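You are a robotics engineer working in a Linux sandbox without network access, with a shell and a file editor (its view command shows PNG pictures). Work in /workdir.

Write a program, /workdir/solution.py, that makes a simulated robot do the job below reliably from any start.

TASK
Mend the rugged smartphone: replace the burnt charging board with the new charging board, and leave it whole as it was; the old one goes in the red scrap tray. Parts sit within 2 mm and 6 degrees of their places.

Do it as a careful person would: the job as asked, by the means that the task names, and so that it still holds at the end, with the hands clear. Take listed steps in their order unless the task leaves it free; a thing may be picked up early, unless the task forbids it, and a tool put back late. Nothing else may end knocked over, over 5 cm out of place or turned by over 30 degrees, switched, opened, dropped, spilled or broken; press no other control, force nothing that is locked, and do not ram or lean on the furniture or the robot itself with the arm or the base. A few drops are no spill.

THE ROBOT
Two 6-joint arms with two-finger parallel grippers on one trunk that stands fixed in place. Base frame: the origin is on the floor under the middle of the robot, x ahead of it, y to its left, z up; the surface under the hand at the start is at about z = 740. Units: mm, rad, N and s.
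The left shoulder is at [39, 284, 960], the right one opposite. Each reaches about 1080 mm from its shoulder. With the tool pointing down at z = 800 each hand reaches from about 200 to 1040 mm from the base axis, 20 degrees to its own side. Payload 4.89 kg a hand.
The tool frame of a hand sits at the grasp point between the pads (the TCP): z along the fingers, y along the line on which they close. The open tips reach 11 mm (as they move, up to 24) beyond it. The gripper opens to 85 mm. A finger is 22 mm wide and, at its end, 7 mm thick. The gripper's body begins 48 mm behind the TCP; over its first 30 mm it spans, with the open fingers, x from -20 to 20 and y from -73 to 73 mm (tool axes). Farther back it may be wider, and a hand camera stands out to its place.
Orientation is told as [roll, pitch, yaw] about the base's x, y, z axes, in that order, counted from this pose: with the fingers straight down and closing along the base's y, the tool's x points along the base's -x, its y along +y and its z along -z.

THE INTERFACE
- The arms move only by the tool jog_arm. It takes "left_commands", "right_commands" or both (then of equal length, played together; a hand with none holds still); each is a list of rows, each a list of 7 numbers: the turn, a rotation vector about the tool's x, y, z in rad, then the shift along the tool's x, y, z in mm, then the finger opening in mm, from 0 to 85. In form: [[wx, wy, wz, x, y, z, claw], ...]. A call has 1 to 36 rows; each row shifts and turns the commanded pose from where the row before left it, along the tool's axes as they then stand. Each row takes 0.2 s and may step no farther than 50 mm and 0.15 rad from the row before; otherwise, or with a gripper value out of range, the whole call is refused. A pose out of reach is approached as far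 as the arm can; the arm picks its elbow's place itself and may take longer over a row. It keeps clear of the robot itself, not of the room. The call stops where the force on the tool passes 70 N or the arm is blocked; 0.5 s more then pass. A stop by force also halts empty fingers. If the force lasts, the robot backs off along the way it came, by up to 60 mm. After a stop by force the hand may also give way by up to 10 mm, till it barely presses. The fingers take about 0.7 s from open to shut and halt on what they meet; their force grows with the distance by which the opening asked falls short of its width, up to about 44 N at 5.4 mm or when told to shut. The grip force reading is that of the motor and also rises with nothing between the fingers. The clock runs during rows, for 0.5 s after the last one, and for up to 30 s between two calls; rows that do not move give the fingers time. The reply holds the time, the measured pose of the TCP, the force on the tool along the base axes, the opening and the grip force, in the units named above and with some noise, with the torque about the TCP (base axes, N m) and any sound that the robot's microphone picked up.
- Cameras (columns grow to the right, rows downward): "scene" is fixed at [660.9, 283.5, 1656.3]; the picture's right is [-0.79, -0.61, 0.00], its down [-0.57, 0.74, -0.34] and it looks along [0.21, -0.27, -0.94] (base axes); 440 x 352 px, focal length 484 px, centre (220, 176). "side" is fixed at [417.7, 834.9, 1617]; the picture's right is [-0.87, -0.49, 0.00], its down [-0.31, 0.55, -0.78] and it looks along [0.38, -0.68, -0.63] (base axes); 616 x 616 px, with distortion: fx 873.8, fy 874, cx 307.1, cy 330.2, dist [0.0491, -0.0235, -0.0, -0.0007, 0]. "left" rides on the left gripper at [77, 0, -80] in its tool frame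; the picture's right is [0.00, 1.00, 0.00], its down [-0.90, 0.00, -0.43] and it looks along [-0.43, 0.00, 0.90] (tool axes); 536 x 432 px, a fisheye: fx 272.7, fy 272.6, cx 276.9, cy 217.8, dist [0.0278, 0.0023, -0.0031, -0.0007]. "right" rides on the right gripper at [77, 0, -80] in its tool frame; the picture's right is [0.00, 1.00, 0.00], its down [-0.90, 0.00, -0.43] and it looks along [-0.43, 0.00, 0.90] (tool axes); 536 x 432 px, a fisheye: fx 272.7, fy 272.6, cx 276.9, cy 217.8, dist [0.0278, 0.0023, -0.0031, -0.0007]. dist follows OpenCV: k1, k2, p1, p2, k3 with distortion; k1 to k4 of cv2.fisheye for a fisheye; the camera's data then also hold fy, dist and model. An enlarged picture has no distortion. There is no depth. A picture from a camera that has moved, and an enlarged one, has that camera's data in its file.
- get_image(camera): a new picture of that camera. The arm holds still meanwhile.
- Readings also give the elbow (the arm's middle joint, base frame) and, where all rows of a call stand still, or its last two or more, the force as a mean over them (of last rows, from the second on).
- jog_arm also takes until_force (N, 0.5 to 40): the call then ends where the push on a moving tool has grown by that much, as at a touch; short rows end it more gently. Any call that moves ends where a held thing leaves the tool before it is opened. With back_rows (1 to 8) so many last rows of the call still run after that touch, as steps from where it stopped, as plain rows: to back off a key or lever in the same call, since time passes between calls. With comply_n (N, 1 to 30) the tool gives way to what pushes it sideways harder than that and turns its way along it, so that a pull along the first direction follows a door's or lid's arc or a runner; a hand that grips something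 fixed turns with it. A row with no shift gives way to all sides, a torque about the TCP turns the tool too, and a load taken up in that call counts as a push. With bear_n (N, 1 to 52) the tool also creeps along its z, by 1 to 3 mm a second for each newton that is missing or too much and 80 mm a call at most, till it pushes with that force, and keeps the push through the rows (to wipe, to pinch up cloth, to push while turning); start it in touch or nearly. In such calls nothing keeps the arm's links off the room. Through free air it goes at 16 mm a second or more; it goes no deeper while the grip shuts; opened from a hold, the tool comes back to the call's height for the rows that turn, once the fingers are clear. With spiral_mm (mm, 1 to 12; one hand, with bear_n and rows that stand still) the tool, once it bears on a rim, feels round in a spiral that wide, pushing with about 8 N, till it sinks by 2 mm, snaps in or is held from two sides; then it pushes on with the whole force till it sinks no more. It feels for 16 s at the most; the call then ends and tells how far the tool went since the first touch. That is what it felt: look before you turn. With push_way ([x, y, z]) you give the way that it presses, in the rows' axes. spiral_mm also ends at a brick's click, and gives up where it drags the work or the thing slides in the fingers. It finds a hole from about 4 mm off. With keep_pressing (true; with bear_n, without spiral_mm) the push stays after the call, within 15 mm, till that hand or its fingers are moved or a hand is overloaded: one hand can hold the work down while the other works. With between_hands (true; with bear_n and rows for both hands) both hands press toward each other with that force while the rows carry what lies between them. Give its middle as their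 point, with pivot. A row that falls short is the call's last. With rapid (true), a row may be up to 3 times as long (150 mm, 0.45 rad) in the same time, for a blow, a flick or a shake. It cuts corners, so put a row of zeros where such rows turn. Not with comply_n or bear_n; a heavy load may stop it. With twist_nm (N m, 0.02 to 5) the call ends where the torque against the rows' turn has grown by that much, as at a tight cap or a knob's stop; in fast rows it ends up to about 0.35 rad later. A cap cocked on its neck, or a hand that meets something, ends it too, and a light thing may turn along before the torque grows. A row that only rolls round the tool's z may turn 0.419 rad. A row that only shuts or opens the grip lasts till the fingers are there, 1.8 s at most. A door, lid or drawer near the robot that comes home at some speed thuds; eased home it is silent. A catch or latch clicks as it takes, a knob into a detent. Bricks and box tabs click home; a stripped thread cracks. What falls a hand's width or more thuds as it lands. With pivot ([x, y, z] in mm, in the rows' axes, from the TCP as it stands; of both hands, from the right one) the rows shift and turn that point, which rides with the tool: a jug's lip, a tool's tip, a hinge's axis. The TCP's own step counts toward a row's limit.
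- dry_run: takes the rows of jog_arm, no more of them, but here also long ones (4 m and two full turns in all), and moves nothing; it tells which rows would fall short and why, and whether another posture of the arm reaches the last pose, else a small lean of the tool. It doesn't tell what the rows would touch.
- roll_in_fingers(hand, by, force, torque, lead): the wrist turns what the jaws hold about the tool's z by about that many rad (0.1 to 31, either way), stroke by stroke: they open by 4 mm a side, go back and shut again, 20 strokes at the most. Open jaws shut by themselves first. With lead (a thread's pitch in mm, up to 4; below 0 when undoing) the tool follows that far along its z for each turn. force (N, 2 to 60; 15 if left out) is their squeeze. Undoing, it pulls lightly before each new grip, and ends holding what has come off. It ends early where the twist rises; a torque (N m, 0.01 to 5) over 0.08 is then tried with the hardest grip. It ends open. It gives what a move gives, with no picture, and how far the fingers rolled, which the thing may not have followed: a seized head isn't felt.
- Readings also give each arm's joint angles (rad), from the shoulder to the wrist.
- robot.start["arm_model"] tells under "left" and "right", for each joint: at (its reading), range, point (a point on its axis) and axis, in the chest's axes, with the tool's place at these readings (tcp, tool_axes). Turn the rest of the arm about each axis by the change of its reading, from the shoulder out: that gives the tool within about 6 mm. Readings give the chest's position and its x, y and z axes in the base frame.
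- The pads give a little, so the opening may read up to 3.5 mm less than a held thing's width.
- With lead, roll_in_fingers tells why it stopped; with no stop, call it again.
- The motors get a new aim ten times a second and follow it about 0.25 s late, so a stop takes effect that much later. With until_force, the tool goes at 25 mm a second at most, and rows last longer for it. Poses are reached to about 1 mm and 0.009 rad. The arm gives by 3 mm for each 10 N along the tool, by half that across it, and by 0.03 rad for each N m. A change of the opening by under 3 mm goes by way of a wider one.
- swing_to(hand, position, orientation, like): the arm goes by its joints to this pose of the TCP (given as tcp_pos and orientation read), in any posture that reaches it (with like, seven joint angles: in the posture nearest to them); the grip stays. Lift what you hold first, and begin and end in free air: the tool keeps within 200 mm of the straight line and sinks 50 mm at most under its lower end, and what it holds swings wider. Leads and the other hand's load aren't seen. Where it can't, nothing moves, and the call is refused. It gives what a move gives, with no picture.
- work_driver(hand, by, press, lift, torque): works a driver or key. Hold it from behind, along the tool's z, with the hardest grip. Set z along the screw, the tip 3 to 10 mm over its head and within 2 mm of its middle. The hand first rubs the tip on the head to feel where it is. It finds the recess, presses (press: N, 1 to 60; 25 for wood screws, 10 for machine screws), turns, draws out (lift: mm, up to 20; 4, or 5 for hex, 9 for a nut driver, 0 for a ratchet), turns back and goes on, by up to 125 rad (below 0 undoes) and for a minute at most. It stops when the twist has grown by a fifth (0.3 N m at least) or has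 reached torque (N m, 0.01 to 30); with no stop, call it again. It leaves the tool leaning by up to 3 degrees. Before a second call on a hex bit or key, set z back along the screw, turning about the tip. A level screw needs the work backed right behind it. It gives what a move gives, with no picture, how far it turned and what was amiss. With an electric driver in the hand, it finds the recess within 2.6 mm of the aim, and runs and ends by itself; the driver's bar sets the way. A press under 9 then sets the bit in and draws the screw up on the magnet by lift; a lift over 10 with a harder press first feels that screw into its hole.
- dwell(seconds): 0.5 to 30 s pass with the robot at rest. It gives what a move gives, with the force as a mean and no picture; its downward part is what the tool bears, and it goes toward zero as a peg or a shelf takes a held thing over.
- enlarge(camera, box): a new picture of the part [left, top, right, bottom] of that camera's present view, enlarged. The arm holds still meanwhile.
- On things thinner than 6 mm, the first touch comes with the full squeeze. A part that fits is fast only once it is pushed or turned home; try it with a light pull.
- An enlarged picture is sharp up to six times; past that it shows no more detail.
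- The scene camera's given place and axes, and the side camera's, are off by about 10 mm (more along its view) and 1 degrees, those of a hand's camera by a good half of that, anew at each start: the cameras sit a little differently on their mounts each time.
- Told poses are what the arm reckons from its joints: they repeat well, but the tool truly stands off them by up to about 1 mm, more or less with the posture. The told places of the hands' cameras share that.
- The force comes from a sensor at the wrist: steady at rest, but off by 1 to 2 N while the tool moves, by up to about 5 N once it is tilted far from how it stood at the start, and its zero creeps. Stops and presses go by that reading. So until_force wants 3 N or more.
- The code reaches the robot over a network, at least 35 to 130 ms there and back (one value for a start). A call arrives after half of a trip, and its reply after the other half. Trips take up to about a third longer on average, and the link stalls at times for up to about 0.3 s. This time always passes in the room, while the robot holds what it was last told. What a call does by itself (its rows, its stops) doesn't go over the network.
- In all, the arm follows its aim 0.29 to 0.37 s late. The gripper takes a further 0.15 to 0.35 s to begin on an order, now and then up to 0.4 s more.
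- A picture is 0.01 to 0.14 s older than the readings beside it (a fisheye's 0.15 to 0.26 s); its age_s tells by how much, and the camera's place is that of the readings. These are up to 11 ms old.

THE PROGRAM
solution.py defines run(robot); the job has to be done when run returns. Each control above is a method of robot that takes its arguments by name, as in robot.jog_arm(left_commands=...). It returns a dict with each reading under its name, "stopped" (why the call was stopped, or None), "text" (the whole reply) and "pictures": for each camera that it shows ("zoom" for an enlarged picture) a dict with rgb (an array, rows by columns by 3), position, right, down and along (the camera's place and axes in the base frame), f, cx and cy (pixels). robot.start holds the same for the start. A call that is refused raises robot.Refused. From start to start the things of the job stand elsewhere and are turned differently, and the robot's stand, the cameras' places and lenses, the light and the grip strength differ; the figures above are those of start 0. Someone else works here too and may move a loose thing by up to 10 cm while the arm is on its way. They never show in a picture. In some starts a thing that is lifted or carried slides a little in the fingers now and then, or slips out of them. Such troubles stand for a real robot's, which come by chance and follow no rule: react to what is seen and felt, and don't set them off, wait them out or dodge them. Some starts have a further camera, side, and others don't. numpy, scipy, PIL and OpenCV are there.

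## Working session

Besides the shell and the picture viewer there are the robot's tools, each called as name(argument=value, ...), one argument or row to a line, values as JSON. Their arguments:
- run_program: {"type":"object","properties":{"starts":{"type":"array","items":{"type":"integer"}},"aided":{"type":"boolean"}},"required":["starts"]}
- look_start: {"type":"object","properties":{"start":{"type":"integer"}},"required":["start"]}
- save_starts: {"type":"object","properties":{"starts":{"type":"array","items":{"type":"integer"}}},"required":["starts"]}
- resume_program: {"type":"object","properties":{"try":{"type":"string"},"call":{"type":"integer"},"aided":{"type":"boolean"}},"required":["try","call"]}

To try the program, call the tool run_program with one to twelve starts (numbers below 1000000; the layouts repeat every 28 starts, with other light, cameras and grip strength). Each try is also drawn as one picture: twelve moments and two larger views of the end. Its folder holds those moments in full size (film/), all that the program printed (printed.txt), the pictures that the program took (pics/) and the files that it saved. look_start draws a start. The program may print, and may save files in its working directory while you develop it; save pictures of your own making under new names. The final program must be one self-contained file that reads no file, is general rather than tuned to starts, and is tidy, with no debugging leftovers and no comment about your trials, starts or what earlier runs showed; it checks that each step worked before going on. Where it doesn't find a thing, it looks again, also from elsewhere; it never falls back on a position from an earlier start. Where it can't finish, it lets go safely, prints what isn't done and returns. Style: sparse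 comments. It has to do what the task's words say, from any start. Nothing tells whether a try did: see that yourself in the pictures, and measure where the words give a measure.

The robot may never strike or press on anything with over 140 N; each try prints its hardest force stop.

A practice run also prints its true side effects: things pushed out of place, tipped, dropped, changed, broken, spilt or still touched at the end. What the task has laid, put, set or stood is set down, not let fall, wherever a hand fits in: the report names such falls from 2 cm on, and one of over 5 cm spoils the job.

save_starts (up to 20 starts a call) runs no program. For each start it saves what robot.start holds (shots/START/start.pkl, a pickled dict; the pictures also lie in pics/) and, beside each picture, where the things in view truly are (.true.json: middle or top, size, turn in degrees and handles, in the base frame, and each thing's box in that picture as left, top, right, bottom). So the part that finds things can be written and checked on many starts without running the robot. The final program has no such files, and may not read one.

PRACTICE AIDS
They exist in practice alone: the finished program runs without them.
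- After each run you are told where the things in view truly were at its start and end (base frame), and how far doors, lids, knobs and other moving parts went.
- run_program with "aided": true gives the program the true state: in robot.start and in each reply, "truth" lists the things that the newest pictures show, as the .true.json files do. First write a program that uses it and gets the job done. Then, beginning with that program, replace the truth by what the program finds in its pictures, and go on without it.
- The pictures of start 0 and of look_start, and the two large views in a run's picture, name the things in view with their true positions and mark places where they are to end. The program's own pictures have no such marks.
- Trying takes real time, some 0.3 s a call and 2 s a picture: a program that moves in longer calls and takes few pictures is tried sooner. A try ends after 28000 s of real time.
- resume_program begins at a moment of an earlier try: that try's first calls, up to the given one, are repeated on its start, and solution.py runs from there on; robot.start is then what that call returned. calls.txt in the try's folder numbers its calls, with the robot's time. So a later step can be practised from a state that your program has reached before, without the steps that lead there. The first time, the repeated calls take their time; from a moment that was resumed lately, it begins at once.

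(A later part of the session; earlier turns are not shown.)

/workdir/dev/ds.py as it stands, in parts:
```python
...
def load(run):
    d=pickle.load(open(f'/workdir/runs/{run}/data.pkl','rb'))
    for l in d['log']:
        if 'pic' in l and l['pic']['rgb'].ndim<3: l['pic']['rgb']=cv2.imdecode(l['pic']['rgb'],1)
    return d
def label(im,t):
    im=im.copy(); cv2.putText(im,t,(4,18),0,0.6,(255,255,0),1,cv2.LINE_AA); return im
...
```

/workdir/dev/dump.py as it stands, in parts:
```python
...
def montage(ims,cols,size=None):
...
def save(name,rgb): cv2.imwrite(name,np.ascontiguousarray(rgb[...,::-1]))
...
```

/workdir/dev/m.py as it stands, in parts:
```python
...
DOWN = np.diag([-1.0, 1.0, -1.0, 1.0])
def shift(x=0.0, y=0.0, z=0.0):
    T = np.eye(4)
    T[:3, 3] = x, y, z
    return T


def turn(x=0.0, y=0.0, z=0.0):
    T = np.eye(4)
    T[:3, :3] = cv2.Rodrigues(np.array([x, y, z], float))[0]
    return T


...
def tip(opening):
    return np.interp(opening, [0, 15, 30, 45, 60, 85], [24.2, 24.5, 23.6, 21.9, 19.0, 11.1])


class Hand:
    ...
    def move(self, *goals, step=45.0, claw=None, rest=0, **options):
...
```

```bash
cd /workdir; cat dev/v0.py; cat dev/c2.py; cat dev/ds.py; cat dev/dump.py
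```

```text
import math, pickle, sys
import numpy as np, cv2
from scipy.spatial.transform import Rotation as Rot
from scipy.ndimage import gaussian_filter1d
sys.path.insert(0,'/workdir/dev')
from dump import *

def rotv(w): return cv2.Rodrigues(np.asarray(w,float))[0]
def rz(a): return rotv([0,0,a])

def outline(l,w,r,n=6):
    pts=[]
    for k,(sx,sy) in enumerate([(1,1),(-1,1),(-1,-1),(1,-1)]):
        a=np.linspace(0,np.pi/2,n)+k*np.pi/2
        pts.append(np.c_[sx*(l/2-r)+r*np.cos(a),sy*(w/2-r)+r*np.sin(a)])
    return np.vstack(pts)
def flat(l,w,r,z,x=0,y=0):
    o=outline(l,w,r); return np.c_[o+[x,y],np.full(len(o),z)]
def prism(l,w,r,z0,z1,b=0,x=0,y=0):
    if b==0: return np.vstack([flat(l,w,r,z0,x,y),flat(l,w,r,z1,x,y)])
    return np.vstack([flat(l-2*b,w-2*b,r-b,z0,x,y),flat(l,w,r,z0+b,x,y),flat(l,w,r,z1-b,x,y),flat(l-2*b,w-2*b,r-b,z1,x,y)])

class View:
    def __init__(s,pic):
        s.rgb=pic['rgb'].astype(np.float32); s.pos=np.array(pic['position'],float)
        A=np.array([pic['right'],pic['down'],pic['along']],float); u,_,vt=np.linalg.svd(A); s.axes=u@vt
        s.f=np.array([pic['f'],pic.get('fy',pic['f'])]); s.c=np.array([pic['cx'],pic['cy']])
        s.dist=pic['dist'] if pic.get('model')=='fisheye' else None
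    def project(s,P,mount):
        v=((P-s.pos)@s.axes.T-mount[3:])@rotv(mount[:3])
        if s.dist is None: return s.c+s.f*v[:,:2]/v[:,2:]
        r=np.hypot(v[:,0],v[:,1])+1e-9; th=np.arctan2(r,v[:,2]); k=s.dist
        return s.c+s.f*v[:,:2]*(th*(1+k[0]*th**2+k[1]*th**4+k[2]*th**6+k[3]*th**8)/r)[:,None]
    def at(s,uv):
        m=uv.reshape(-1,uv.shape[-2],2).astype(np.float32)
        return cv2.remap(s.rgb,m[...,0],m[...,1],cv2.INTER_LINEAR,borderMode=cv2.BORDER_REPLICATE).reshape(*uv.shape[:-1],3)

def ramp(v,a,b): return np.clip((v-a)/(b-a),0,1)
def hsv(c):
    h=cv2.cvtColor(c.astype(np.float32),cv2.COLOR_RGB2HSV); return h[...,0],h[...,1],h[...,2]
def band(h,a,b,soft): return ramp(h,a-soft,a)*ramp(h,b+soft,b)
def orange(c):
    h,s,v=hsv(c); return band(h,17,38,7)*ramp(s,0.45,0.65)*ramp(v,20,40)
def grey(c):
    h,s,v=hsv(c); return ramp(s,0.32,0.18)*ramp(v,35,60)
def dark(c): return 1-np.clip(c.mean(-1)/120,0,1)

def match(view,V,cue,mount,reach,gap=5.0,least=0.4):
    uv=view.project(V,mount)
    h=cv2.convexHull(uv.astype(np.float32),returnPoints=False)[:,0]
    a,b=h,np.roll(h,-1); d=uv[b]-uv[a]; L=np.linalg.norm(d,axis=1)+1e-9; cum=np.r_[0,np.cumsum(L)]
    s=np.arange(gap/2,cum[-1],max(gap,cum[-1]/160)); k=np.searchsorted(cum,s)-1; t=(s-cum[k])/L[k]
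    q=uv[a[k]]+t[:,None]*d[k]; T=d[k]/L[k,None]; n=np.c_[T[:,1],-T[:,0]]
    n*=np.sign(((q-uv.mean(0))*n).sum(1))[:,None]
    w=int(reach)+5; o=np.arange(-w,w+1.0)
    G=q[:,None,None]+n[:,None,None]*o[None,:,None,None]+T[:,None,None]*np.array([-1.5,-.5,.5,1.5])[None,None,:,None]
    C=view.at(G).mean(2); m=cue(C)
    cs=np.c_[np.zeros(len(m)),np.cumsum(m,1)]; j=np.arange(4,len(o)-4)
    step=((cs[:,j]-cs[:,j-3])-(cs[:,j+4]-cs[:,j+1]))/3
    best=(step-0.15*(o[j]/max(reach,1))**2).argmax(1); r=np.arange(len(m)); strength=step[r,best]; jb=j[best]
    dC=C[r,jb-3]-C[r,jb+3]; g=-(gaussian_filter1d(C,0.8,axis=1,order=1)*dC[:,None]).sum(2)
    near=np.abs(np.arange(len(o))[None]-jb[:,None])<=2
    p=np.where(near,g,-1e9).argmax(1); g0,g1,g2=g[r,p-1],g[r,p],g[r,p+1]
    off=o[p]+np.clip(0.5*(g2-g0)/np.maximum(2*g1-g0-g2,1e-6),-.7,.7)
    H,W=view.rgb.shape[:2]
    ok=(strength>least)&(q[:,0]>w)&(q[:,0]<W-w)&(q[:,1]>w)&(q[:,1]<H-w)
    return a[k][ok],b[k][ok],t[ok],n[ok],(q+n*off[:,None])[ok],len(q)

def fit(views,build,x0,sigma,reaches=(12,6,3,3),noise=0.5):
    x0=np.array(x0,float); x=x0.copy(); sigma=np.array(sigma,float); free=np.flatnonzero(sigma>0)
    for reach in reaches:
        M=[]
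        for vi,view in enumerate(views):
            solids,mount=build(x,vi)
            M.append([match(view,V,cue,mount,reach) for V,cue in solids])
        def res(x):
            out=[]
            for vi,view in enumerate(views):
                solids,mount=build(x,vi)
                for (V,_),(a,b,t,n,q,_) in zip(solids,M[vi]):
                    if len(a):
                        uv=view.project(V,mount)
                        out.append(((uv[a]+(uv[b]-uv[a])*t[:,None]-q)*n).sum(1))
            return np.concatenate(out)
        r=res(x); J=np.stack([(res(x+np.eye(len(x))[i]*sigma[i]*1e-3)-r)*1e3 for i in free],1)
        z0=(x-x0)[free]/sigma[free]; dz=np.zeros(len(free))
        for sc in np.geomspace(reach/2,max(0.5,reach/8),6):
            w=1/(1+((r+J@dz)/sc)**2)**2/noise**2
            Hs=J.T@(J*w[:,None])+np.eye(len(free))
            dz=-np.linalg.solve(Hs,J.T@(w*r)+z0)
        x[free]+=dz*sigma[free]
    r=res(x); sd=np.zeros(len(x)); sd[free]=np.sqrt(np.diag(np.linalg.inv(Hs)))*sigma[free]
    return x,sd,r,M

def draw(view,solids,mount,M=None,k=2):
    im=cv2.resize(np.clip(view.rgb,0,255).astype(np.uint8),None,fx=k,fy=k,interpolation=cv2.INTER_CUBIC)
    for V,_ in solids:
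        uv=view.project(V,mount); h=cv2.convexHull(uv.astype(np.float32))[:,0]
        cv2.polylines(im,[np.round(((h+.5)*k-.5)*16).astype(np.int32)],True,(0,255,255),1,cv2.LINE_AA,4)
    for m in M or []:
        for q in m[4]: cv2.circle(im,tuple(np.round(((q+.5)*k-.5)*16).astype(int)),20,(255,0,255),-1,cv2.LINE_AA,4)
    return im
from v0 import *
np.set_printoptions(precision=3,suppress=True,linewidth=200)
corners=[(1,1),(1,-1),(-1,1),(-1,-1)]
for s in (3,9,15):
    d=pickle.load(open(f'/workdir/runs/016_start{s}/data.pkl','rb')); L={l['tag']:l for l in d['log']}; X,Y=d['X'],d['Y']
    tags=sorted(L,key=lambda t:t[-1] in 'ab')
    views=[View(L[t]['pic']) for t in tags]
    for v in views: v.f0=v.f.copy(); v.c0=v.c.copy()
    def build(x,vi):
        R=rz(x[9]); g=prism(x[10],x[10],x[11],772,781+x[13],x[12])
        views[vi].f=views[vi].f0*(1+x[16]); views[vi].c=views[vi].c0+x[17:19]
        return [((g+[cx*x[14],cy*x[15],0])@R.T+x[6:9],orange) for cx,cy in corners],x[:6]
    x0=[0]*6+[X,Y,0,0,15,5,0.3,0,60,23,0,0,0]
    x,sd,r,M=fit(views[:8],build,x0,[.02]*3+[8]*3+[5,5,0,.05,0,0,0,0,0,0,0,0,0],reaches=(30,20,10,6))
    x,sd,r,M=fit(views,build,x,[.02]*3+[8]*3+[5,5,3,.05,1,1,1,1,1,1,.01,1,1],reaches=(10,8,6,6,4,4,3,3,3,3))
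    print(s,'rot mrad',x[:3]*1e3,'t',x[3:6],'ph',x[6:9]-[X,Y,0],x[9]*1e3,'shape',x[10:],'rms',np.median(abs(r))*1.48,len(r))
    out=[]
    for i,t in enumerate(tags):
        y,sd,r,_=fit([views[i]],build,x,[0]*6+[2,2]+[0]*11,reaches=(3,3))
        out.append(f'{t}:({y[6]-x[6]:.2f},{y[7]-x[7]:.2f})')
    print('   ',' '.join(out))
    if s==15: save('/workdir/tmp/m.png',montage([draw(views[i],*build(x,i),M[i],2)[200:900] for i in (6,8,12,13)],2,800))
import pickle,sys,cv2,numpy as np
sys.path.insert(0,'/workdir/dev')
from dump import montage,save
def load(run):
    d=pickle.load(open(f'/workdir/runs/{run}/data.pkl','rb'))
    for l in d['log']:
        if 'pic' in l and l['pic']['rgb'].ndim<3: l['pic']['rgb']=cv2.imdecode(l['pic']['rgb'],1)
    return d
def label(im,t):
    im=im.copy(); cv2.putText(im,t,(4,18),0,0.6,(255,255,0),1,cv2.LINE_AA); return im
if __name__=='__main__':
    d=load(sys.argv[1])
    if len(sys.argv)==2: print([(i,l['tag']) for i,l in enumerate(d['log'])])
    else: save('/workdir/tmp/m.png',montage([label(d['log'][i]['pic']['rgb'],f"{i} {d['log'][i]['tag']}") for i in map(int,sys.argv[2].split(','))],int(sys.argv[3]),int(sys.argv[4])))
import pickle,sys,cv2,numpy as np
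def montage(ims,cols,size=None):
    out=[]
    for im in ims:
        if size: im=cv2.resize(im,(size,int(size*im.shape[0]/im.shape[1])),interpolation=cv2.INTER_AREA)
        out.append(im)
    h=max(i.shape[0] for i in out); w=max(i.shape[1] for i in out)
    rows=(len(out)+cols-1)//cols
    M=np.zeros((rows*h,cols*w,3),np.uint8)
    for k,i in enumerate(out):
        if i.ndim==2: i=np.dstack([i]*3)
        M[k//cols*h:k//cols*h+i.shape[0],k%cols*w:k%cols*w+i.shape[1]]=i
    return M
def save(name,rgb): cv2.imwrite(name,np.ascontiguousarray(rgb[...,::-1]))
def load(s): return pickle.load(open(f'/workdir/runs/015_start{s}/data.pkl','rb'))
if __name__=='__main__':
    tags=sys.argv[2].split(','); ims=[]
    for s in map(int,sys.argv[1].split(',')):
        d=load(s)
        for t in tags:
            ims+= [l['pic']['rgb'] for l in d['log'] if l['tag']==t]
    save('/workdir/tmp/m.png',montage(ims,int(sys.argv[3]),int(sys.argv[4])))
```

```bash
cd /workdir; ls runs/020_start4; tail -12 runs/020_start4/notes.txt; tail -15 runs/020_start4/calls.txt | cut -c1-300; tail -5 runs/020_start4/printed.txt; cat runs/020_start2/notes.txt
```

```text
calls.txt
data.pkl
film
film.png
notes.txt
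pics
printed.txt
solution.py
down corner guard 100.3 [819.7, -159.3, 776.2] [0.4, -0.1, 0.9] 14.8 the force on the tool change ['pop'] 3 [-0.1  0.2 -0.6]
grip corner guard 113.6 [723.5, 73.2, 799.4] [-0.3, 0.7, 0.0] 14.8   1 [ 0.1 -0.1  0.1] 
down corner guard 125.4 [819.6, -198.6, 777.0] [-0.9, -0.2, 0.1] 14.8 the force on the tool change ['pop'] 0 [ 0.5 -0.2 -0.4]
grip back cover 143.7 [787.6, 50.1, 795.4] [0.1, 0.4, 0.0] 36.0   5 [ 0.6  0.1 -0.6] 
down back cover 163.1 [747.8, 295.0, 777.0] [0.2, 0.2, 0.5] 36.0 the force on the tool change  7 [ 0.2 -0.1 -0.4]
grip link cable 178.9 [779.7, 44.9, 789.5] [0.3, -2.5, -0.4] 9.9   3 [-0.1  0.5  0.1] 
down link cable 192.4 [780.0, 149.7, 764.8] [-0.1, 0.6, 0.4] 9.9 the force on the tool change ['pop'] 3 [ 0.3 -0.2  0. ]
grip loudspeaker 204.8 [744.2, 49.9, 788.8] [0.1, 0.7, 0.1] 26.1   1 [ 0.2 -0.2 -0. ] 
down loudspeaker 215.4 [777.9, 194.6, 765.0] [-0.1, 0.3, 0.8] 26.1 the force on the tool change ['pop'] 0 [ 0.4 -0.3 -0.1]
grip burnt charging board 228.7 [739.2, 50.1, 785.8] [-0.4, 0.4, -0.2] 26.1   1 [-0.2  0.1 -0.1] 
tray lean 231.9 [739.1, 50.3, 815.7] [-0.9, 0.2, -1.1] 26.1   0 0
down burnt charging board 243.5 [724.6, -182.8, 769.7] [-0.3, 0.5, 0.7] 26.1 the force on the tool change  3 [ 0.4  0.1 -0.1]
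162 230.2 s jog_arm
163 231.9 s jog_arm
164 232.0 s enlarge
165 236.5 s jog_arm
166 236.5 s enlarge
167 237.8 s jog_arm
168 238.9 s jog_arm
169 240.0 s jog_arm
170 241.7 s jog_arm
171 243.5 s jog_arm
172 244.8 s jog_arm
173 246.1 s jog_arm
174 247.7 s jog_arm
175 247.8 s enlarge
176 248.7 s jog_arm
           ~~~~~~~~~~~~^^
Refused: the box must be [left, top, right, bottom]
touch 24.0 [837.1, 149.5, 802.9] [0.0, 0.0, 1.7] 0.0 the force on the tool change 
lean 24.9 [837.0, 149.7, 817.8] [-1.1, -0.5, 0.2] 0.0   0 0
lean 24.9 [837.0, 149.7, 817.8] [-1.1, -0.5, 0.2] 0.0   4 0
lean 24.9 [837.0, 149.7, 817.8] [-1.1, -0.5, 0.2] 0.0   8 -15
lean 24.9 [837.0, 149.7, 817.8] [-1.1, -0.5, 0.2] 0.0   12 -30
grip corner guard 37.7 [897.2, 126.6, 797.3] [-0.6, 0.6, 0.3] 14.8   2 [ 0.  -0.1 -0.2] 
down corner guard 50.6 [871.8, 19.6, 774.7] [0.4, -0.2, 0.7] 14.8 the force on the tool change ['pop'] 3 [-0.2 -0.2 -0.6]
grip corner guard 65.0 [896.7, 173.1, 798.1] [-0.3, -1.0, 0.7] 14.8   2 [ 0.2  0.1 -0. ] 
down corner guard 78.0 [872.0, -20.3, 775.6] [-0.7, 0.0, 0.4] 14.8 the force on the tool change ['pop'] 2 [ 0.5 -0.2 -0.5]
grip corner guard 89.7 [775.4, 127.0, 798.4] [-0.9, -1.2, 0.4] 14.8   0 [ 0.1  0.5 -0.2] 
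down corner guard 102.8 [870.7, -59.5, 775.8] [-1.0, -0.6, 0.3] 14.8 the force on the tool change ['pop'] 2 [ 0.  -0.1 -0.6]
grip corner guard 115.2 [774.9, 173.0, 799.1] [-2.1, 1.0, 0.3] 14.8   0 [ 0.2 -0.4  0.1] 
down corner guard 129.3 [870.4, -99.1, 776.4] [0.2, 0.5, 1.1] 14.8 the force on the tool change ['pop'] 2 [ 0.1  0.1 -0.7]
grip back cover 143.6 [836.6, 150.3, 795.4] [-0.5, -0.1, 0.3] 35.9   2 [-0.5  0.  -0.5] 
down back cover 165.1 [796.9, 395.4, 777.3] [-1.1, -0.1, 0.7] 35.9 the force on the tool change  9 [ 0.3  0.1 -0.1]
grip link cable 178.5 [830.1, 144.9, 789.8] [-0.1, 1.2, 0.4] 10.0   1 [ 0.1 -0.3  0.1] 
down link cable 188.8 [830.1, 249.8, 765.1] [-0.2, -0.3, 0.4] 10.0 the force on the tool change ['pop'] 0 [ 0.  -0.1  0. ]
grip loudspeaker 200.0 [794.1, 150.3, 788.7] [0.1, 0.2, -0.1] 25.9  ['pop'] 0 [0.4 0.2 0.1] 
down loudspeaker 210.4 [827.3, 295.2, 765.3] [-0.4, 0.2, 0.4] 25.9 the force on the tool change  0 [-0.1 -0.1  0.3]
grip burnt charging board 223.5 [789.4, 150.6, 785.5] [-1.5, 0.9, 1.8] 25.9   1 [ 0.1  0.  -1.1] 
tray lean 226.7 [789.2, 149.8, 816.9] [-0.8, -0.3, -0.6] 25.9   6 -15
!! SLID overburnt charging board 231.4 [955.5, -17.9, 782.7] [-0.8, 0.3, -0.2] 25.9   [ 0.4  0.8 -1.2] {'name': 'burnt charging board', 'centre': [957.0, -18.0, 760.0], 'size': [26.0, 22.0, 5.0], 'yaw': -105.0, 'tilt': 6, 'foot_top_z': [756.0, 764.0]}
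down burnt charging board 241.7 [956.2, -17.6, 770.2] [-1.1, 0.1, 0.3] 25.9 the force on the tool change  6 [ 0.1  0.2 -0.5]
grip charging board 260.2 [716.1, 38.0, 776.1] [0.0, 0.3, -1.0] 25.9   6 [-0.5  0.3 -0.9] 
down charging board 271.6 [789.1, 149.9, 786.3] [-1.0, 0.5, 0.9] 25.9 the force on the tool change  1 [-0.4 -0.4  1.2]
down charging board 277.9 [789.2, 150.1, 786.3] [-1.0, 0.4, 0.6] 25.9 the force on the tool change  2 [-0.3 -0.2  1.2]
down charging board 284.1 [789.6, 150.3, 786.5] [-0.5, 0.1, 0.0] 25.9 the force on the tool change  2 [0.1 0.  1.4]
down charging board 289.4 [789.5, 149.9, 786.4] [-1.2, -0.5, 1.1] 25.9 the force on the tool change  1 [ 0.  -0.4  1.3]
down charging board 294.4 [788.9, 150.3, 786.8] [-0.8, -0.2, 0.4] 25.9 the force on the tool change  1 [-0.6  0.   1.7]
grip loudspeaker 308.1 [827.4, 294.6, 765.3] [-0.8, 0.7, 1.4] 25.9   2 [ 0.1 -0.5 -0. ] 
down loudspeaker 321.6 [793.9, 150.0, 789.0] [-2.0, 1.0, -0.2] 25.9 the force on the tool change ['snap'] 3 [-0.2  0.4  0. ]
grip link cable 333.4 [830.5, 249.8, 765.3] [-0.4, -0.5, 0.4] 10.0   0 [ 0.5 -0.2  0.3] 
down link cable 343.1 [830.6, 145.0, 790.1] [-1.5, 0.5, -1.1] 10.0 the force on the tool change ['snap'] 0 [0.1 0.2 0.1]
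grip back cover 359.8 [797.1, 394.9, 778.5] [-0.6, 0.6, 0.6] 35.9   4 [0.  0.  0.2] 
!! SLID liftedback cover 363.1 [797.1, 394.8, 815.3] [-0.5, -0.1, -1.2] 35.9   [ 0.   0.1 -3.8] {'name': 'back cover', 'centre': [797.0, 395.0, 790.0], 'size': [62.0, 136.0, 10.0], 'yaw': -90.0, 'tilt': 1, 'foot_top_z': [784.0, 796.0]}
!! SLID overback cover 367.7 [838.0, 150.2, 809.2] [0.0, -0.1, -0.5] 35.9   [ 0.1 -0.3 -3.7] {'name': 'back cover', 'centre': [838.0, 150.0, 784.0], 'size': [62.0, 136.0, 10.0], 'yaw': -90.0, 'tilt': 1, 'foot_top_z': [778.0, 790.0]}
down back cover 375.1 [837.1, 149.7, 800.1] [0.4, 0.4, 1.3] 35.9 the force on the tool change  4 [ 0.  -0.2  3.6]
down back cover 378.9 [836.9, 149.7, 800.2] [0.3, 0.6, 1.3] 35.9 the force on the tool change  0 [-0.2 -0.2  3.7]
down back cover 388.1 [837.1, 150.1, 802.3] [-0.6, -0.3, 0.0] 35.9 the force on the tool change  6 [0.  0.2 5.8]
down back cover 391.9 [837.0, 150.0, 800.1] [-0.6, 0.1, 0.4] 35.9 the force on the tool change  0 [-0.1  0.1  3.6]
down back cover 394.9 [836.6, 149.9, 800.3] [-0.3, 0.3, 0.8] 35.9 the force on the tool change  0 [-0.5  0.   3.8]
grip corner guard 410.6 [869.7, -98.9, 776.7] [-0.7, -0.4, -0.2] 14.8   3 [-0.4  0.  -0.3] 
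down corner guard 424.6 [774.1, 173.1, 799.3] [-1.8, 0.4, -0.4] 14.8 the force on the tool change ['snap'] 2 [-0.2  0.1  0.6]
grip corner guard 439.3 [870.6, -59.5, 777.3] [0.0, -0.5, -0.6] 14.8   2 [-0.1  0.1  0.6] 
down corner guard 455.6 [775.0, 126.6, 799.7] [-2.3, 0.9, -1.0] 14.8 the force on the tool change ['snap'] 5 [-0.3 -0.3  0.4]
grip corner guard 468.6 [871.4, -20.3, 775.5] [0.1, 0.0, 0.6] 14.8   1 [-0.  -0.3 -0.7] 
down corner guard 480.3 [896.4, 173.0, 798.2] [-2.2, 0.7, -0.4] 14.8 the force on the tool change ['snap'] 1 [-0.2  0.1  0.7]
grip corner guard 491.9 [872.3, 20.2, 775.3] [0.6, 0.0, 0.7] 14.8   0 [ 0.2  0.2 -0.5] 
down corner guard 501.8 [897.4, 126.6, 797.7] [-0.7, -0.7, -1.0] 14.8 the force on the tool change ['snap'] 0 [-0.1 -0.4  0.4]
```

```bash
cd /workdir; python3 - <<'E'
import sys; sys.path.insert(0,'dev')
from ds import *
d=load('020_start4')
for t in d['truth']:
    if any(w in t['name'] for w in ('charging','tray','rest','frame')): print(t)
l=d['log'][-1]; print(l['tag'],l['T'].round(2))
print(d['log'][0]['truth'])
E
```

```text
{'name': 'charging board', 'centre': [604.0, -20.0, 753.0], 'size': [26.0, 22.0, 5.0], 'yaw': -95.0, 'tilt': 0, 'foot_top_z': [751.0, 756.0]}
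{'name': 'rugged phone frame', 'centre': [787.0, 50.0, 763.0], 'size': [62.0, 136.0, 18.0], 'yaw': -90.0, 'tilt': 0, 'foot_top_z': [754.0, 772.0]}
{'name': 'red scrap tray', 'top': [723.0, -183.0, 744.0], 'size': [94.0, 69.0], 'yaw': 23.0}
{'name': 'scrap tray', 'centre': [723.0, -183.0, 752.0], 'size': [100.0, 75.0, 25.0], 'yaw': 23.0, 'tilt': 0, 'foot_top_z': [740.0, 765.0]}
{'name': 'cover rest', 'centre': [747.0, 295.0, 745.0], 'size': [130.0, 100.0, 11.0], 'yaw': -90.0, 'tilt': 0, 'foot_top_z': [740.0, 751.0]}
{'name': 'spares rest', 'centre': [604.0, -20.0, 745.0], 'size': [50.0, 24.0, 11.0], 'yaw': -95.0, 'tilt': 0, 'foot_top_z': [740.0, 751.0]}
after burnt charging board [[-9.500e-01  0.000e+00  3.000e-01  7.239e+02]
 [ 0.000e+00  1.000e+00  0.000e+00 -1.827e+02]
 [-3.000e-01  0.000e+00 -9.500e-01  8.082e+02]
 [ 0.000e+00  0.000e+00  0.000e+00  1.000e+00]]
[{'name': 'charging board', 'centre': [604.0, -20.0, 753.0], 'size': [26.0, 22.0, 5.0], 'yaw': -95.0, 'tilt': 0, 'foot_top_z': [751.0, 756.0]}, {'name': 'back cover', 'centre': [787.0, 50.0, 774.0], 'size': [62.0, 136.0, 10.0], 'yaw': -90.0, 'tilt': 0, 'foot_top_z': [769.0, 779.0]}, {'name': 'rugged phone frame', 'centre': [787.0, 50.0, 763.0], 'size': [62.0, 136.0, 18.0], 'yaw': -90.0, 'tilt': 0, 'foot_top_z': [754.0, 772.0]}, {'name': 'camera module', 'centre': [828.0, 62.0, 768.0], 'size': [14.0, 14.0, 9.0], 'yaw': -90.0, 'tilt': 0, 'foot_top_z': [763.0, 772.0]}, {'name': 'corner guard', 'centre': [847.0, 73.0, 774.0], 'size': [15.0, 15.0, 15.0], 'yaw': -90.0, 'tilt': 0, 'foot_top_z': [766.0, 781.0]}, {'name': 'corner guard', 'centre': [847.0, 27.0, 774.0], 'size': [15.0, 15.0, 15.0], 'yaw': -90.0, 'tilt': 0, 'foot_top_z': [766.0, 781.0]}, {'name': 'corner guard', 'centre': [727.0, 73.0, 774.0], 'size': [15.0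, 15.0, 15.0], 'yaw': -90.0, 'tilt': 0, 'foot_top_z': [766.0, 781.0]}, {'name': 'corner guard', 'centre': [727.0, 27.0, 774.0], 'size': [15.0, 15.0, 15.0], 'yaw': -90.0, 'tilt': 0, 'foot_top_z': [766.0, 781.0]}, {'name': 'red scrap tray', 'top': [723.0, -183.0, 744.0], 'size': [94.0, 69.0], 'yaw': 23.0}, {'name': 'scrap tray', 'centre': [723.0, -183.0, 752.0], 'size': [100.0, 75.0, 25.0], 'yaw': 23.0, 'tilt': 0, 'foot_top_z': [740.0, 765.0]}, {'name': 'spares rest', 'centre': [604.0, -20.0, 745.0], 'size': [50.0, 24.0, 11.0], 'yaw': -95.0, 'tilt': 0, 'foot_top_z': [740.0, 751.0]}, {'name': 'pin block', 'centre': [822.0, -140.0, 745.0], 'size': [150.0, 30.0, 10.0], 'yaw': -90.0, 'tilt': 0, 'foot_top_z': [740.0, 750.0]}, {'name': 'yellow small plug', 'centre': [799.0, -494.0, 744.0], 'size': [13.0, 8.0, 38.0], 'yaw': -90.0, 'tilt': 90, 'foot_top_z': [740.0, 748.0]}, {'name': 'yellow lead', 'centre': [681.0, -517.0, 742.0], 'corners': [[779.0, -542.0, 744.0], [781.0, -494.0, 744.0], [601.0, -499.0, 742.0], [604.0, -536.0, 742.0]], 'top_z': 744.0}, {'name': 'loan phone', 'centre': [926.0, -455.0, 773.0], 'size': [63.0, 128.0, 14.0], 'yaw': -90.0, 'tilt': 0, 'foot_top_z': [766.0, 780.0]}, {'name': 'leaflet', 'centre': [1072.0, 38.0, 873.0], 'size': [420.0, 193.0, 265.0], 'yaw': -97.0, 'tilt': 0, 'foot_top_z': [740.0, 1005.0]}]
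```

View /workdir/runs/020_start4/film.png

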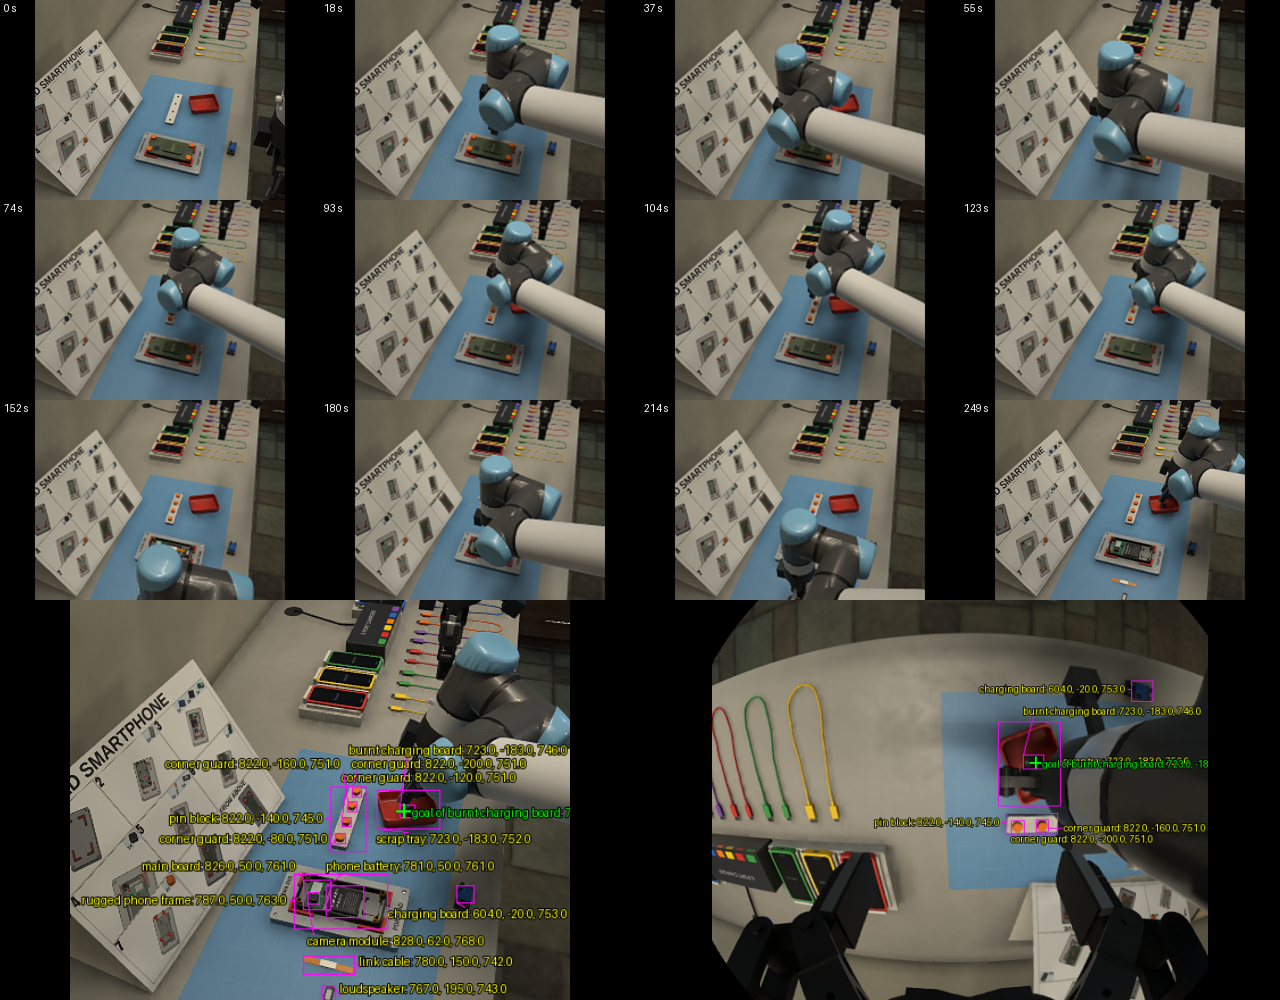

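```bash
cd /workdir; cat dev/m.py > solution.py; cat >> solution.py <<'E'
def run(robot):
    H = Hand(robot, 'left'); R = Hand(robot, 'right')
    T = shift(604,-20,751) @ turn(z=math.radians(-5)) @ shift(-2,0,-0.2) @ turn(y=-0.3) @ DOWN @ shift(-11,0,-tip(26))
    V = shift(z=50) @ T
    a = H.aim.copy(); a[2,3]=822
    H.move(a, V, V, claw=45, rest=3)
    print(H.reply['text'])
    R.move(shift(450,-420,1080) @ DOWN)
    print(R.reply['text'])
    H.move(V, rest=3)
    print(H.reply['text'])
E
```

```text
(no output)
```

resume_program(
  try="020_start4",
  call=175,
)

```text
start 4: the program ran to its end; ended at 252 s after 3 calls; force stops 0; side effects: none; picture: runs/021_start4/film.png
truly, at the start (base frame, mm): charging board middle [604.0, -20.0, 753.0], turned -95.0 degrees; back cover middle [787.0, 50.0, 774.0], turned -90.0 degrees; rugged phone frame middle [787.0, 50.0, 763.0], turned -90.0 degrees; camera module middle [828.0, 62.0, 768.0], turned -90.0 degrees; corner guard middle [847.0, 73.0, 774.0], turned -90.0 degrees; corner guard middle [847.0, 27.0, 774.0], turned -90.0 degrees; corner guard middle [727.0, 73.0, 774.0], turned -90.0 degrees; corner guard middle [727.0, 27.0, 774.0], turned -90.0 degrees; red scrap tray top [723.0, -183.0, 744.0], turned 23.0 degrees; scrap tray middle [723.0, -183.0, 752.0], turned 23.0 degrees; pin block middle [822.0, -140.0, 745.0], turned -90.0 degrees; cover rest middle [747.0, 295.0, 745.0], turned -90.0 degrees; yellow small plug middle [799.0, -494.0, 744.0], turned -90.0 degrees; yellow lead middle [681.0, -517.0, 742.0]; loan phone middle [926.0, -455.0, 773.0], turned -90.0 degrees; spares rest middle [604.0, -20.0, 745.0], turned -95.0 degrees
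truly, at the end (base frame, mm): phone battery middle [781.0, 50.0, 761.0], turned -90.0 degrees; charging board middle [604.0, -20.0, 753.0], turned -95.0 degrees; back cover middle [748.0, 295.0, 756.0], turned -90.0 degrees; rugged phone frame middle [787.0, 50.0, 763.0], turned -90.0 degrees; main board middle [826.0, 50.0, 761.0], turned -90.0 degrees; camera module middle [828.0, 62.0, 768.0], turned -90.0 degrees; loudspeaker middle [767.0, 195.0, 743.0], turned -90.0 degrees; link cable middle [780.0, 150.0, 742.0], turned -90.0 degrees; corner guard middle [822.0, -120.0, 751.0], turned -90.0 degrees; corner guard middle [822.0, -80.0, 751.0], turned -90.0 degrees; corner guard middle [822.0, -200.0, 751.0], turned -120.0 degrees; corner guard middle [822.0, -160.0, 751.0], turned -105.0 degrees; burnt charging board middle [723.0, -183.0, 746.0], turned -90.0 degrees; red scrap tray top [723.0, -183.0, 744.0], turned 23.0 degrees; spares rest middle [604.0, -20.0, 745.0], turned -95.0 degrees; scrap tray middle [723.0, -183.0, 752.0], turned 23.0 degrees
0.003]
left_force: [-0.7, 0.4, -1.0]
left_moment: [-0.09, -0.11, -0.03]
left_opening: 44.7
left_gripper_force: 0.1
left_joint angles: [0.635, 1.075, 0.0, 0.883, 2.204, 1.751, 0.611]
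left_elbow: [356.9, 193.0, 1161.9]
left hand out of reach, approached as far as the arm can: row 1 (row 1: the arm would meet the other arm; short by 14.0 mm and 0.0 rad)
right_tcp_pos: [698.5, -279.4, 1007.7]
right_orientation: [0.0, 0.0, 0.0]
right_force: [0.7, 0.0, 0.1]
right_moment: [0.01, 0.07, 0.0]
right_opening: 85.3
right_gripper_force: 0.1
right_joint angles: [0.01, 0.391, 0.0, 1.447, 1.838, 1.571, 0.01]
right_elbow: [222.1, -410.8, 1353.0]
left joints allow a turn about the tool's z of: [3.665, -2.443]
chest position: [0.1, 0.0, 960.2]
chest axes: [[1.0, 0.0, 0.0], [0.0, 1.0, 0.0], [0.0, 0.0, 1.0]]
time_s: 249.6
left_tcp_pos: [723.9, -182.8, 808.2]
left_orientation: [0.002, -0.303, -0.003]
left_force: [-0.5, 0.6, -1.2]
left_moment: [-0.11, -0.09, -0.04]
left_opening: 44.7
left_gripper_force: 0.1
left_joint angles: [0.635, 1.075, 0.0, 0.883, 2.204, 1.751, 0.611]
left_elbow: [356.9, 193.0, 1161.9]
right_tcp_pos: [698.5, -279.4, 1007.7]
right_orientation: [0.0, 0.0, 0.0]
right_force: [0.6, 0.0, 0.3]
right_moment: [-0.01, 0.06, 0.0]
right_opening: 85.3
right_gripper_force: 0.0
right_joint angles: [0.01, 0.391, 0.0, 1.447, 1.838, 1.571, 0.01]
right_elbow: [222.1, -410.8, 1353.0]
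right hand out of reach, approached as far as the arm can: row 1 (row 1: the arm would meet the other arm; short by 42.0 mm and 0.0 rad)
right joints allow a turn about the tool's z of: [0.524, 0.0]
chest position: [0.1, 0.0, 960.2]
chest axes: [[1.0, 0.0, 0.0], [0.0, 1.0, 0.0], [0.0, 0.0, 1.0]]
time_s: 251.9
left_tcp_pos: [605.0, -19.9, 826.6]
left_orientation: [0.0, -0.303, -0.084]
left_force: [-0.6, 0.2, -1.0]
left_mean force: [-0.85, 0.44, -0.93]
left_moment: [-0.06, -0.11, -0.01]
left_opening: 44.7
left_gripper_force: 0.0
left_joint angles: [0.532, 0.63, 0.0, 1.712, 2.618, 1.7, 0.429]
left_elbow: [271.9, 286.9, 1304.0]
right_tcp_pos: [698.5, -279.4, 1007.7]
right_orientation: [0.0, 0.0, 0.0]
right_force: [0.9, -0.4, 0.8]
right_mean force: [0.88, -0.28, 0.91]
right_moment: [0.07, 0.1, 0.0]
right_opening: 85.3
right_gripper_force: 0.1
right_joint angles: [0.01, 0.391, 0.0, 1.447, 1.838, 1.571, 0.01]
right_elbow: [222.1, -410.8, 1353.0]
left joints allow a turn about the tool's z of: [3.491, -2.618]
chest position: [0.1, 0.0, 960.2]
chest axes: [[1.0, 0.0, 0.0], [0.0, 1.0, 0.0], [0.0, 0.0, 1.0]]
```

```bash
cd /workdir; python3 dev/ds.py 020_start7 | cut -c1-3000; python3 dev/ds.py 020_start7 27,28,29,30,31,32,33,34,35,36,37,38,39,40,41,42 4 400
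```

```text
[(0, 'high'), (1, 'cal y90'), (2, 'cal y-90'), (3, 'cal l'), (4, 'cal r'), (5, 'touch'), (6, 'block'), (7, 'look corner guard'), (8, 'lifted corner guard'), (9, 'over corner guard'), (10, 'after corner guard'), (11, 'look corner guard'), (12, 'lifted corner guard'), (13, 'over corner guard'), (14, 'after corner guard'), (15, 'look corner guard'), (16, 'lifted corner guard'), (17, 'over corner guard'), (18, 'after corner guard'), (19, 'look corner guard'), (20, 'lifted corner guard'), (21, 'over corner guard'), (22, 'after corner guard'), (23, 'look back cover'), (24, 'lifted back cover'), (25, 'over back cover'), (26, 'after back cover'), (27, 'look link cable'), (28, 'lifted link cable'), (29, 'over link cable'), (30, 'after link cable'), (31, 'look loudspeaker'), (32, 'lifted loudspeaker'), (33, 'over loudspeaker'), (34, 'after loudspeaker'), (35, 'look burnt charging board'), (36, 'lifted burnt charging board'), (37, 'over burnt charging board'), (38, 'after burnt charging board'), (39, 'look charging board'), (40, 'lifted charging board'), (41, 'over charging board'), (42, 'after charging board'), (43, 'look loudspeaker'), (44, 'lifted loudspeaker'), (45, 'over loudspeaker'), (46, 'after loudspeaker'), (47, 'look link cable'), (48, 'lifted link cable'), (49, 'over link cable'), (50, 'after link cable'), (51, 'look back cover'), (52, 'lifted back cover'), (53, 'over back cover'), (54, 'after back cover'), (55, 'look corner guard'), (56, 'lifted corner guard'), (57, 'over corner guard'), (58, 'after corner guard'), (59, 'look corner guard'), (60, 'lifted corner guard'), (61, 'over corner guard'), (62, 'after corner guard'), (63, 'look corner guard'), (64, 'lifted corner guard'), (65, 'over corner guard'), (66, 'after corner guard'), (67, 'look corner guard'),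 (68, 'lifted corner guard'), (69, 'over corner guard'), (70, 'after corner guard'), (71, 'end')]
```

View /workdir/tmp/m.png

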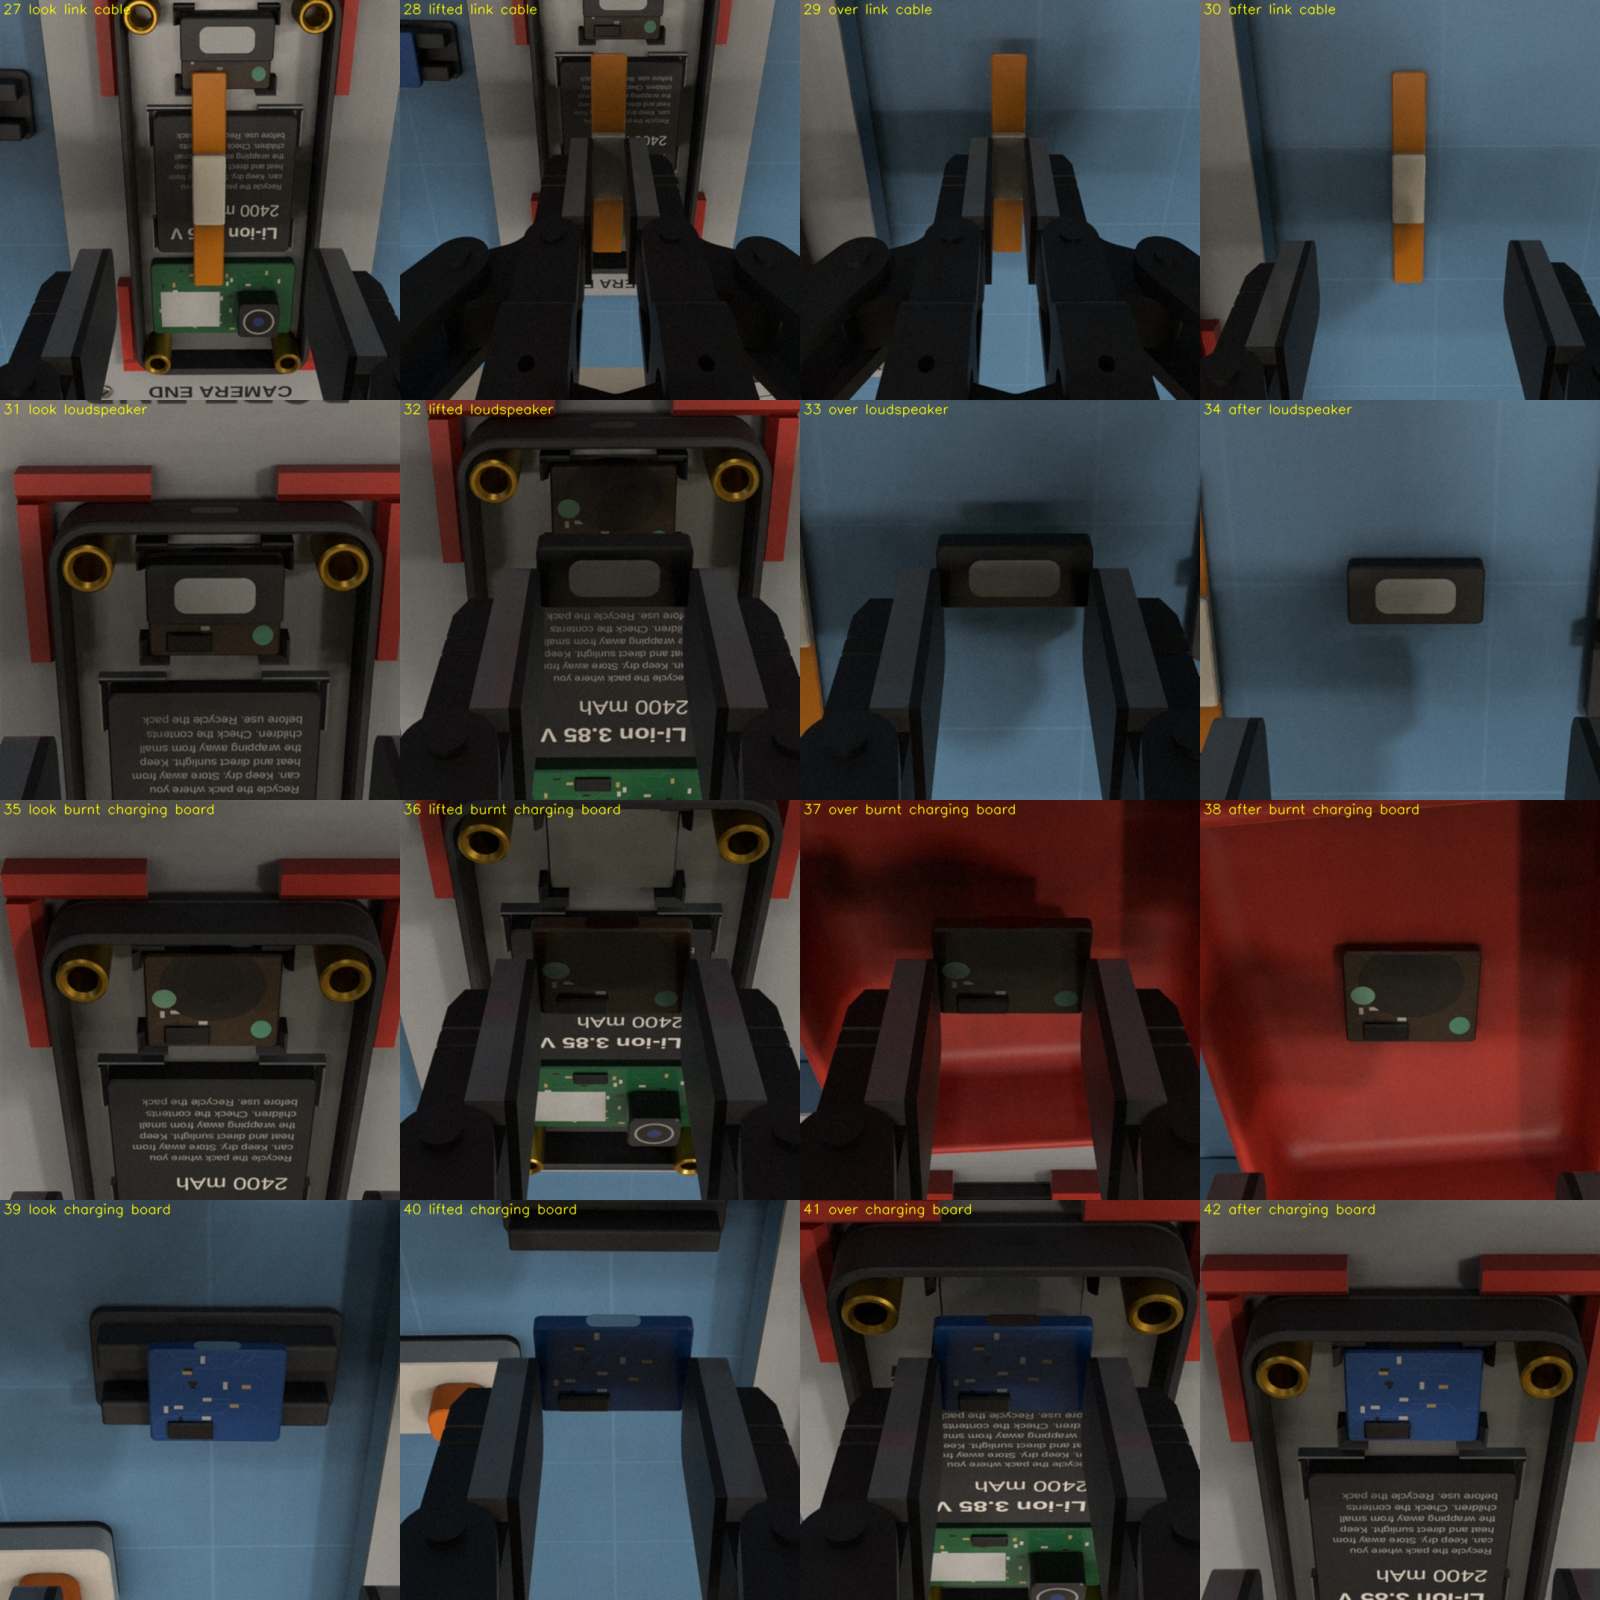

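```bash
cd /workdir; python3 - <<'E'
import sys; sys.path.insert(0,'dev')
from ds import *
d=load('020_start7'); ims=[label(d['log'][i]['pic']['rgb'],f"{i} {d['log'][i]['tag']}") for i in (6,7,8,9,23,24,25,26,53,54,57,58)]
for r in ('019_start0','020_start1','020_start5','020_start9'):
    d=load(r); l=d['log'][-2]; ims.append(label(l['pic']['rgb'],r+l['tag']))
save('tmp/m.png',montage(ims,4,400))
E
```

```text
(no output)
```

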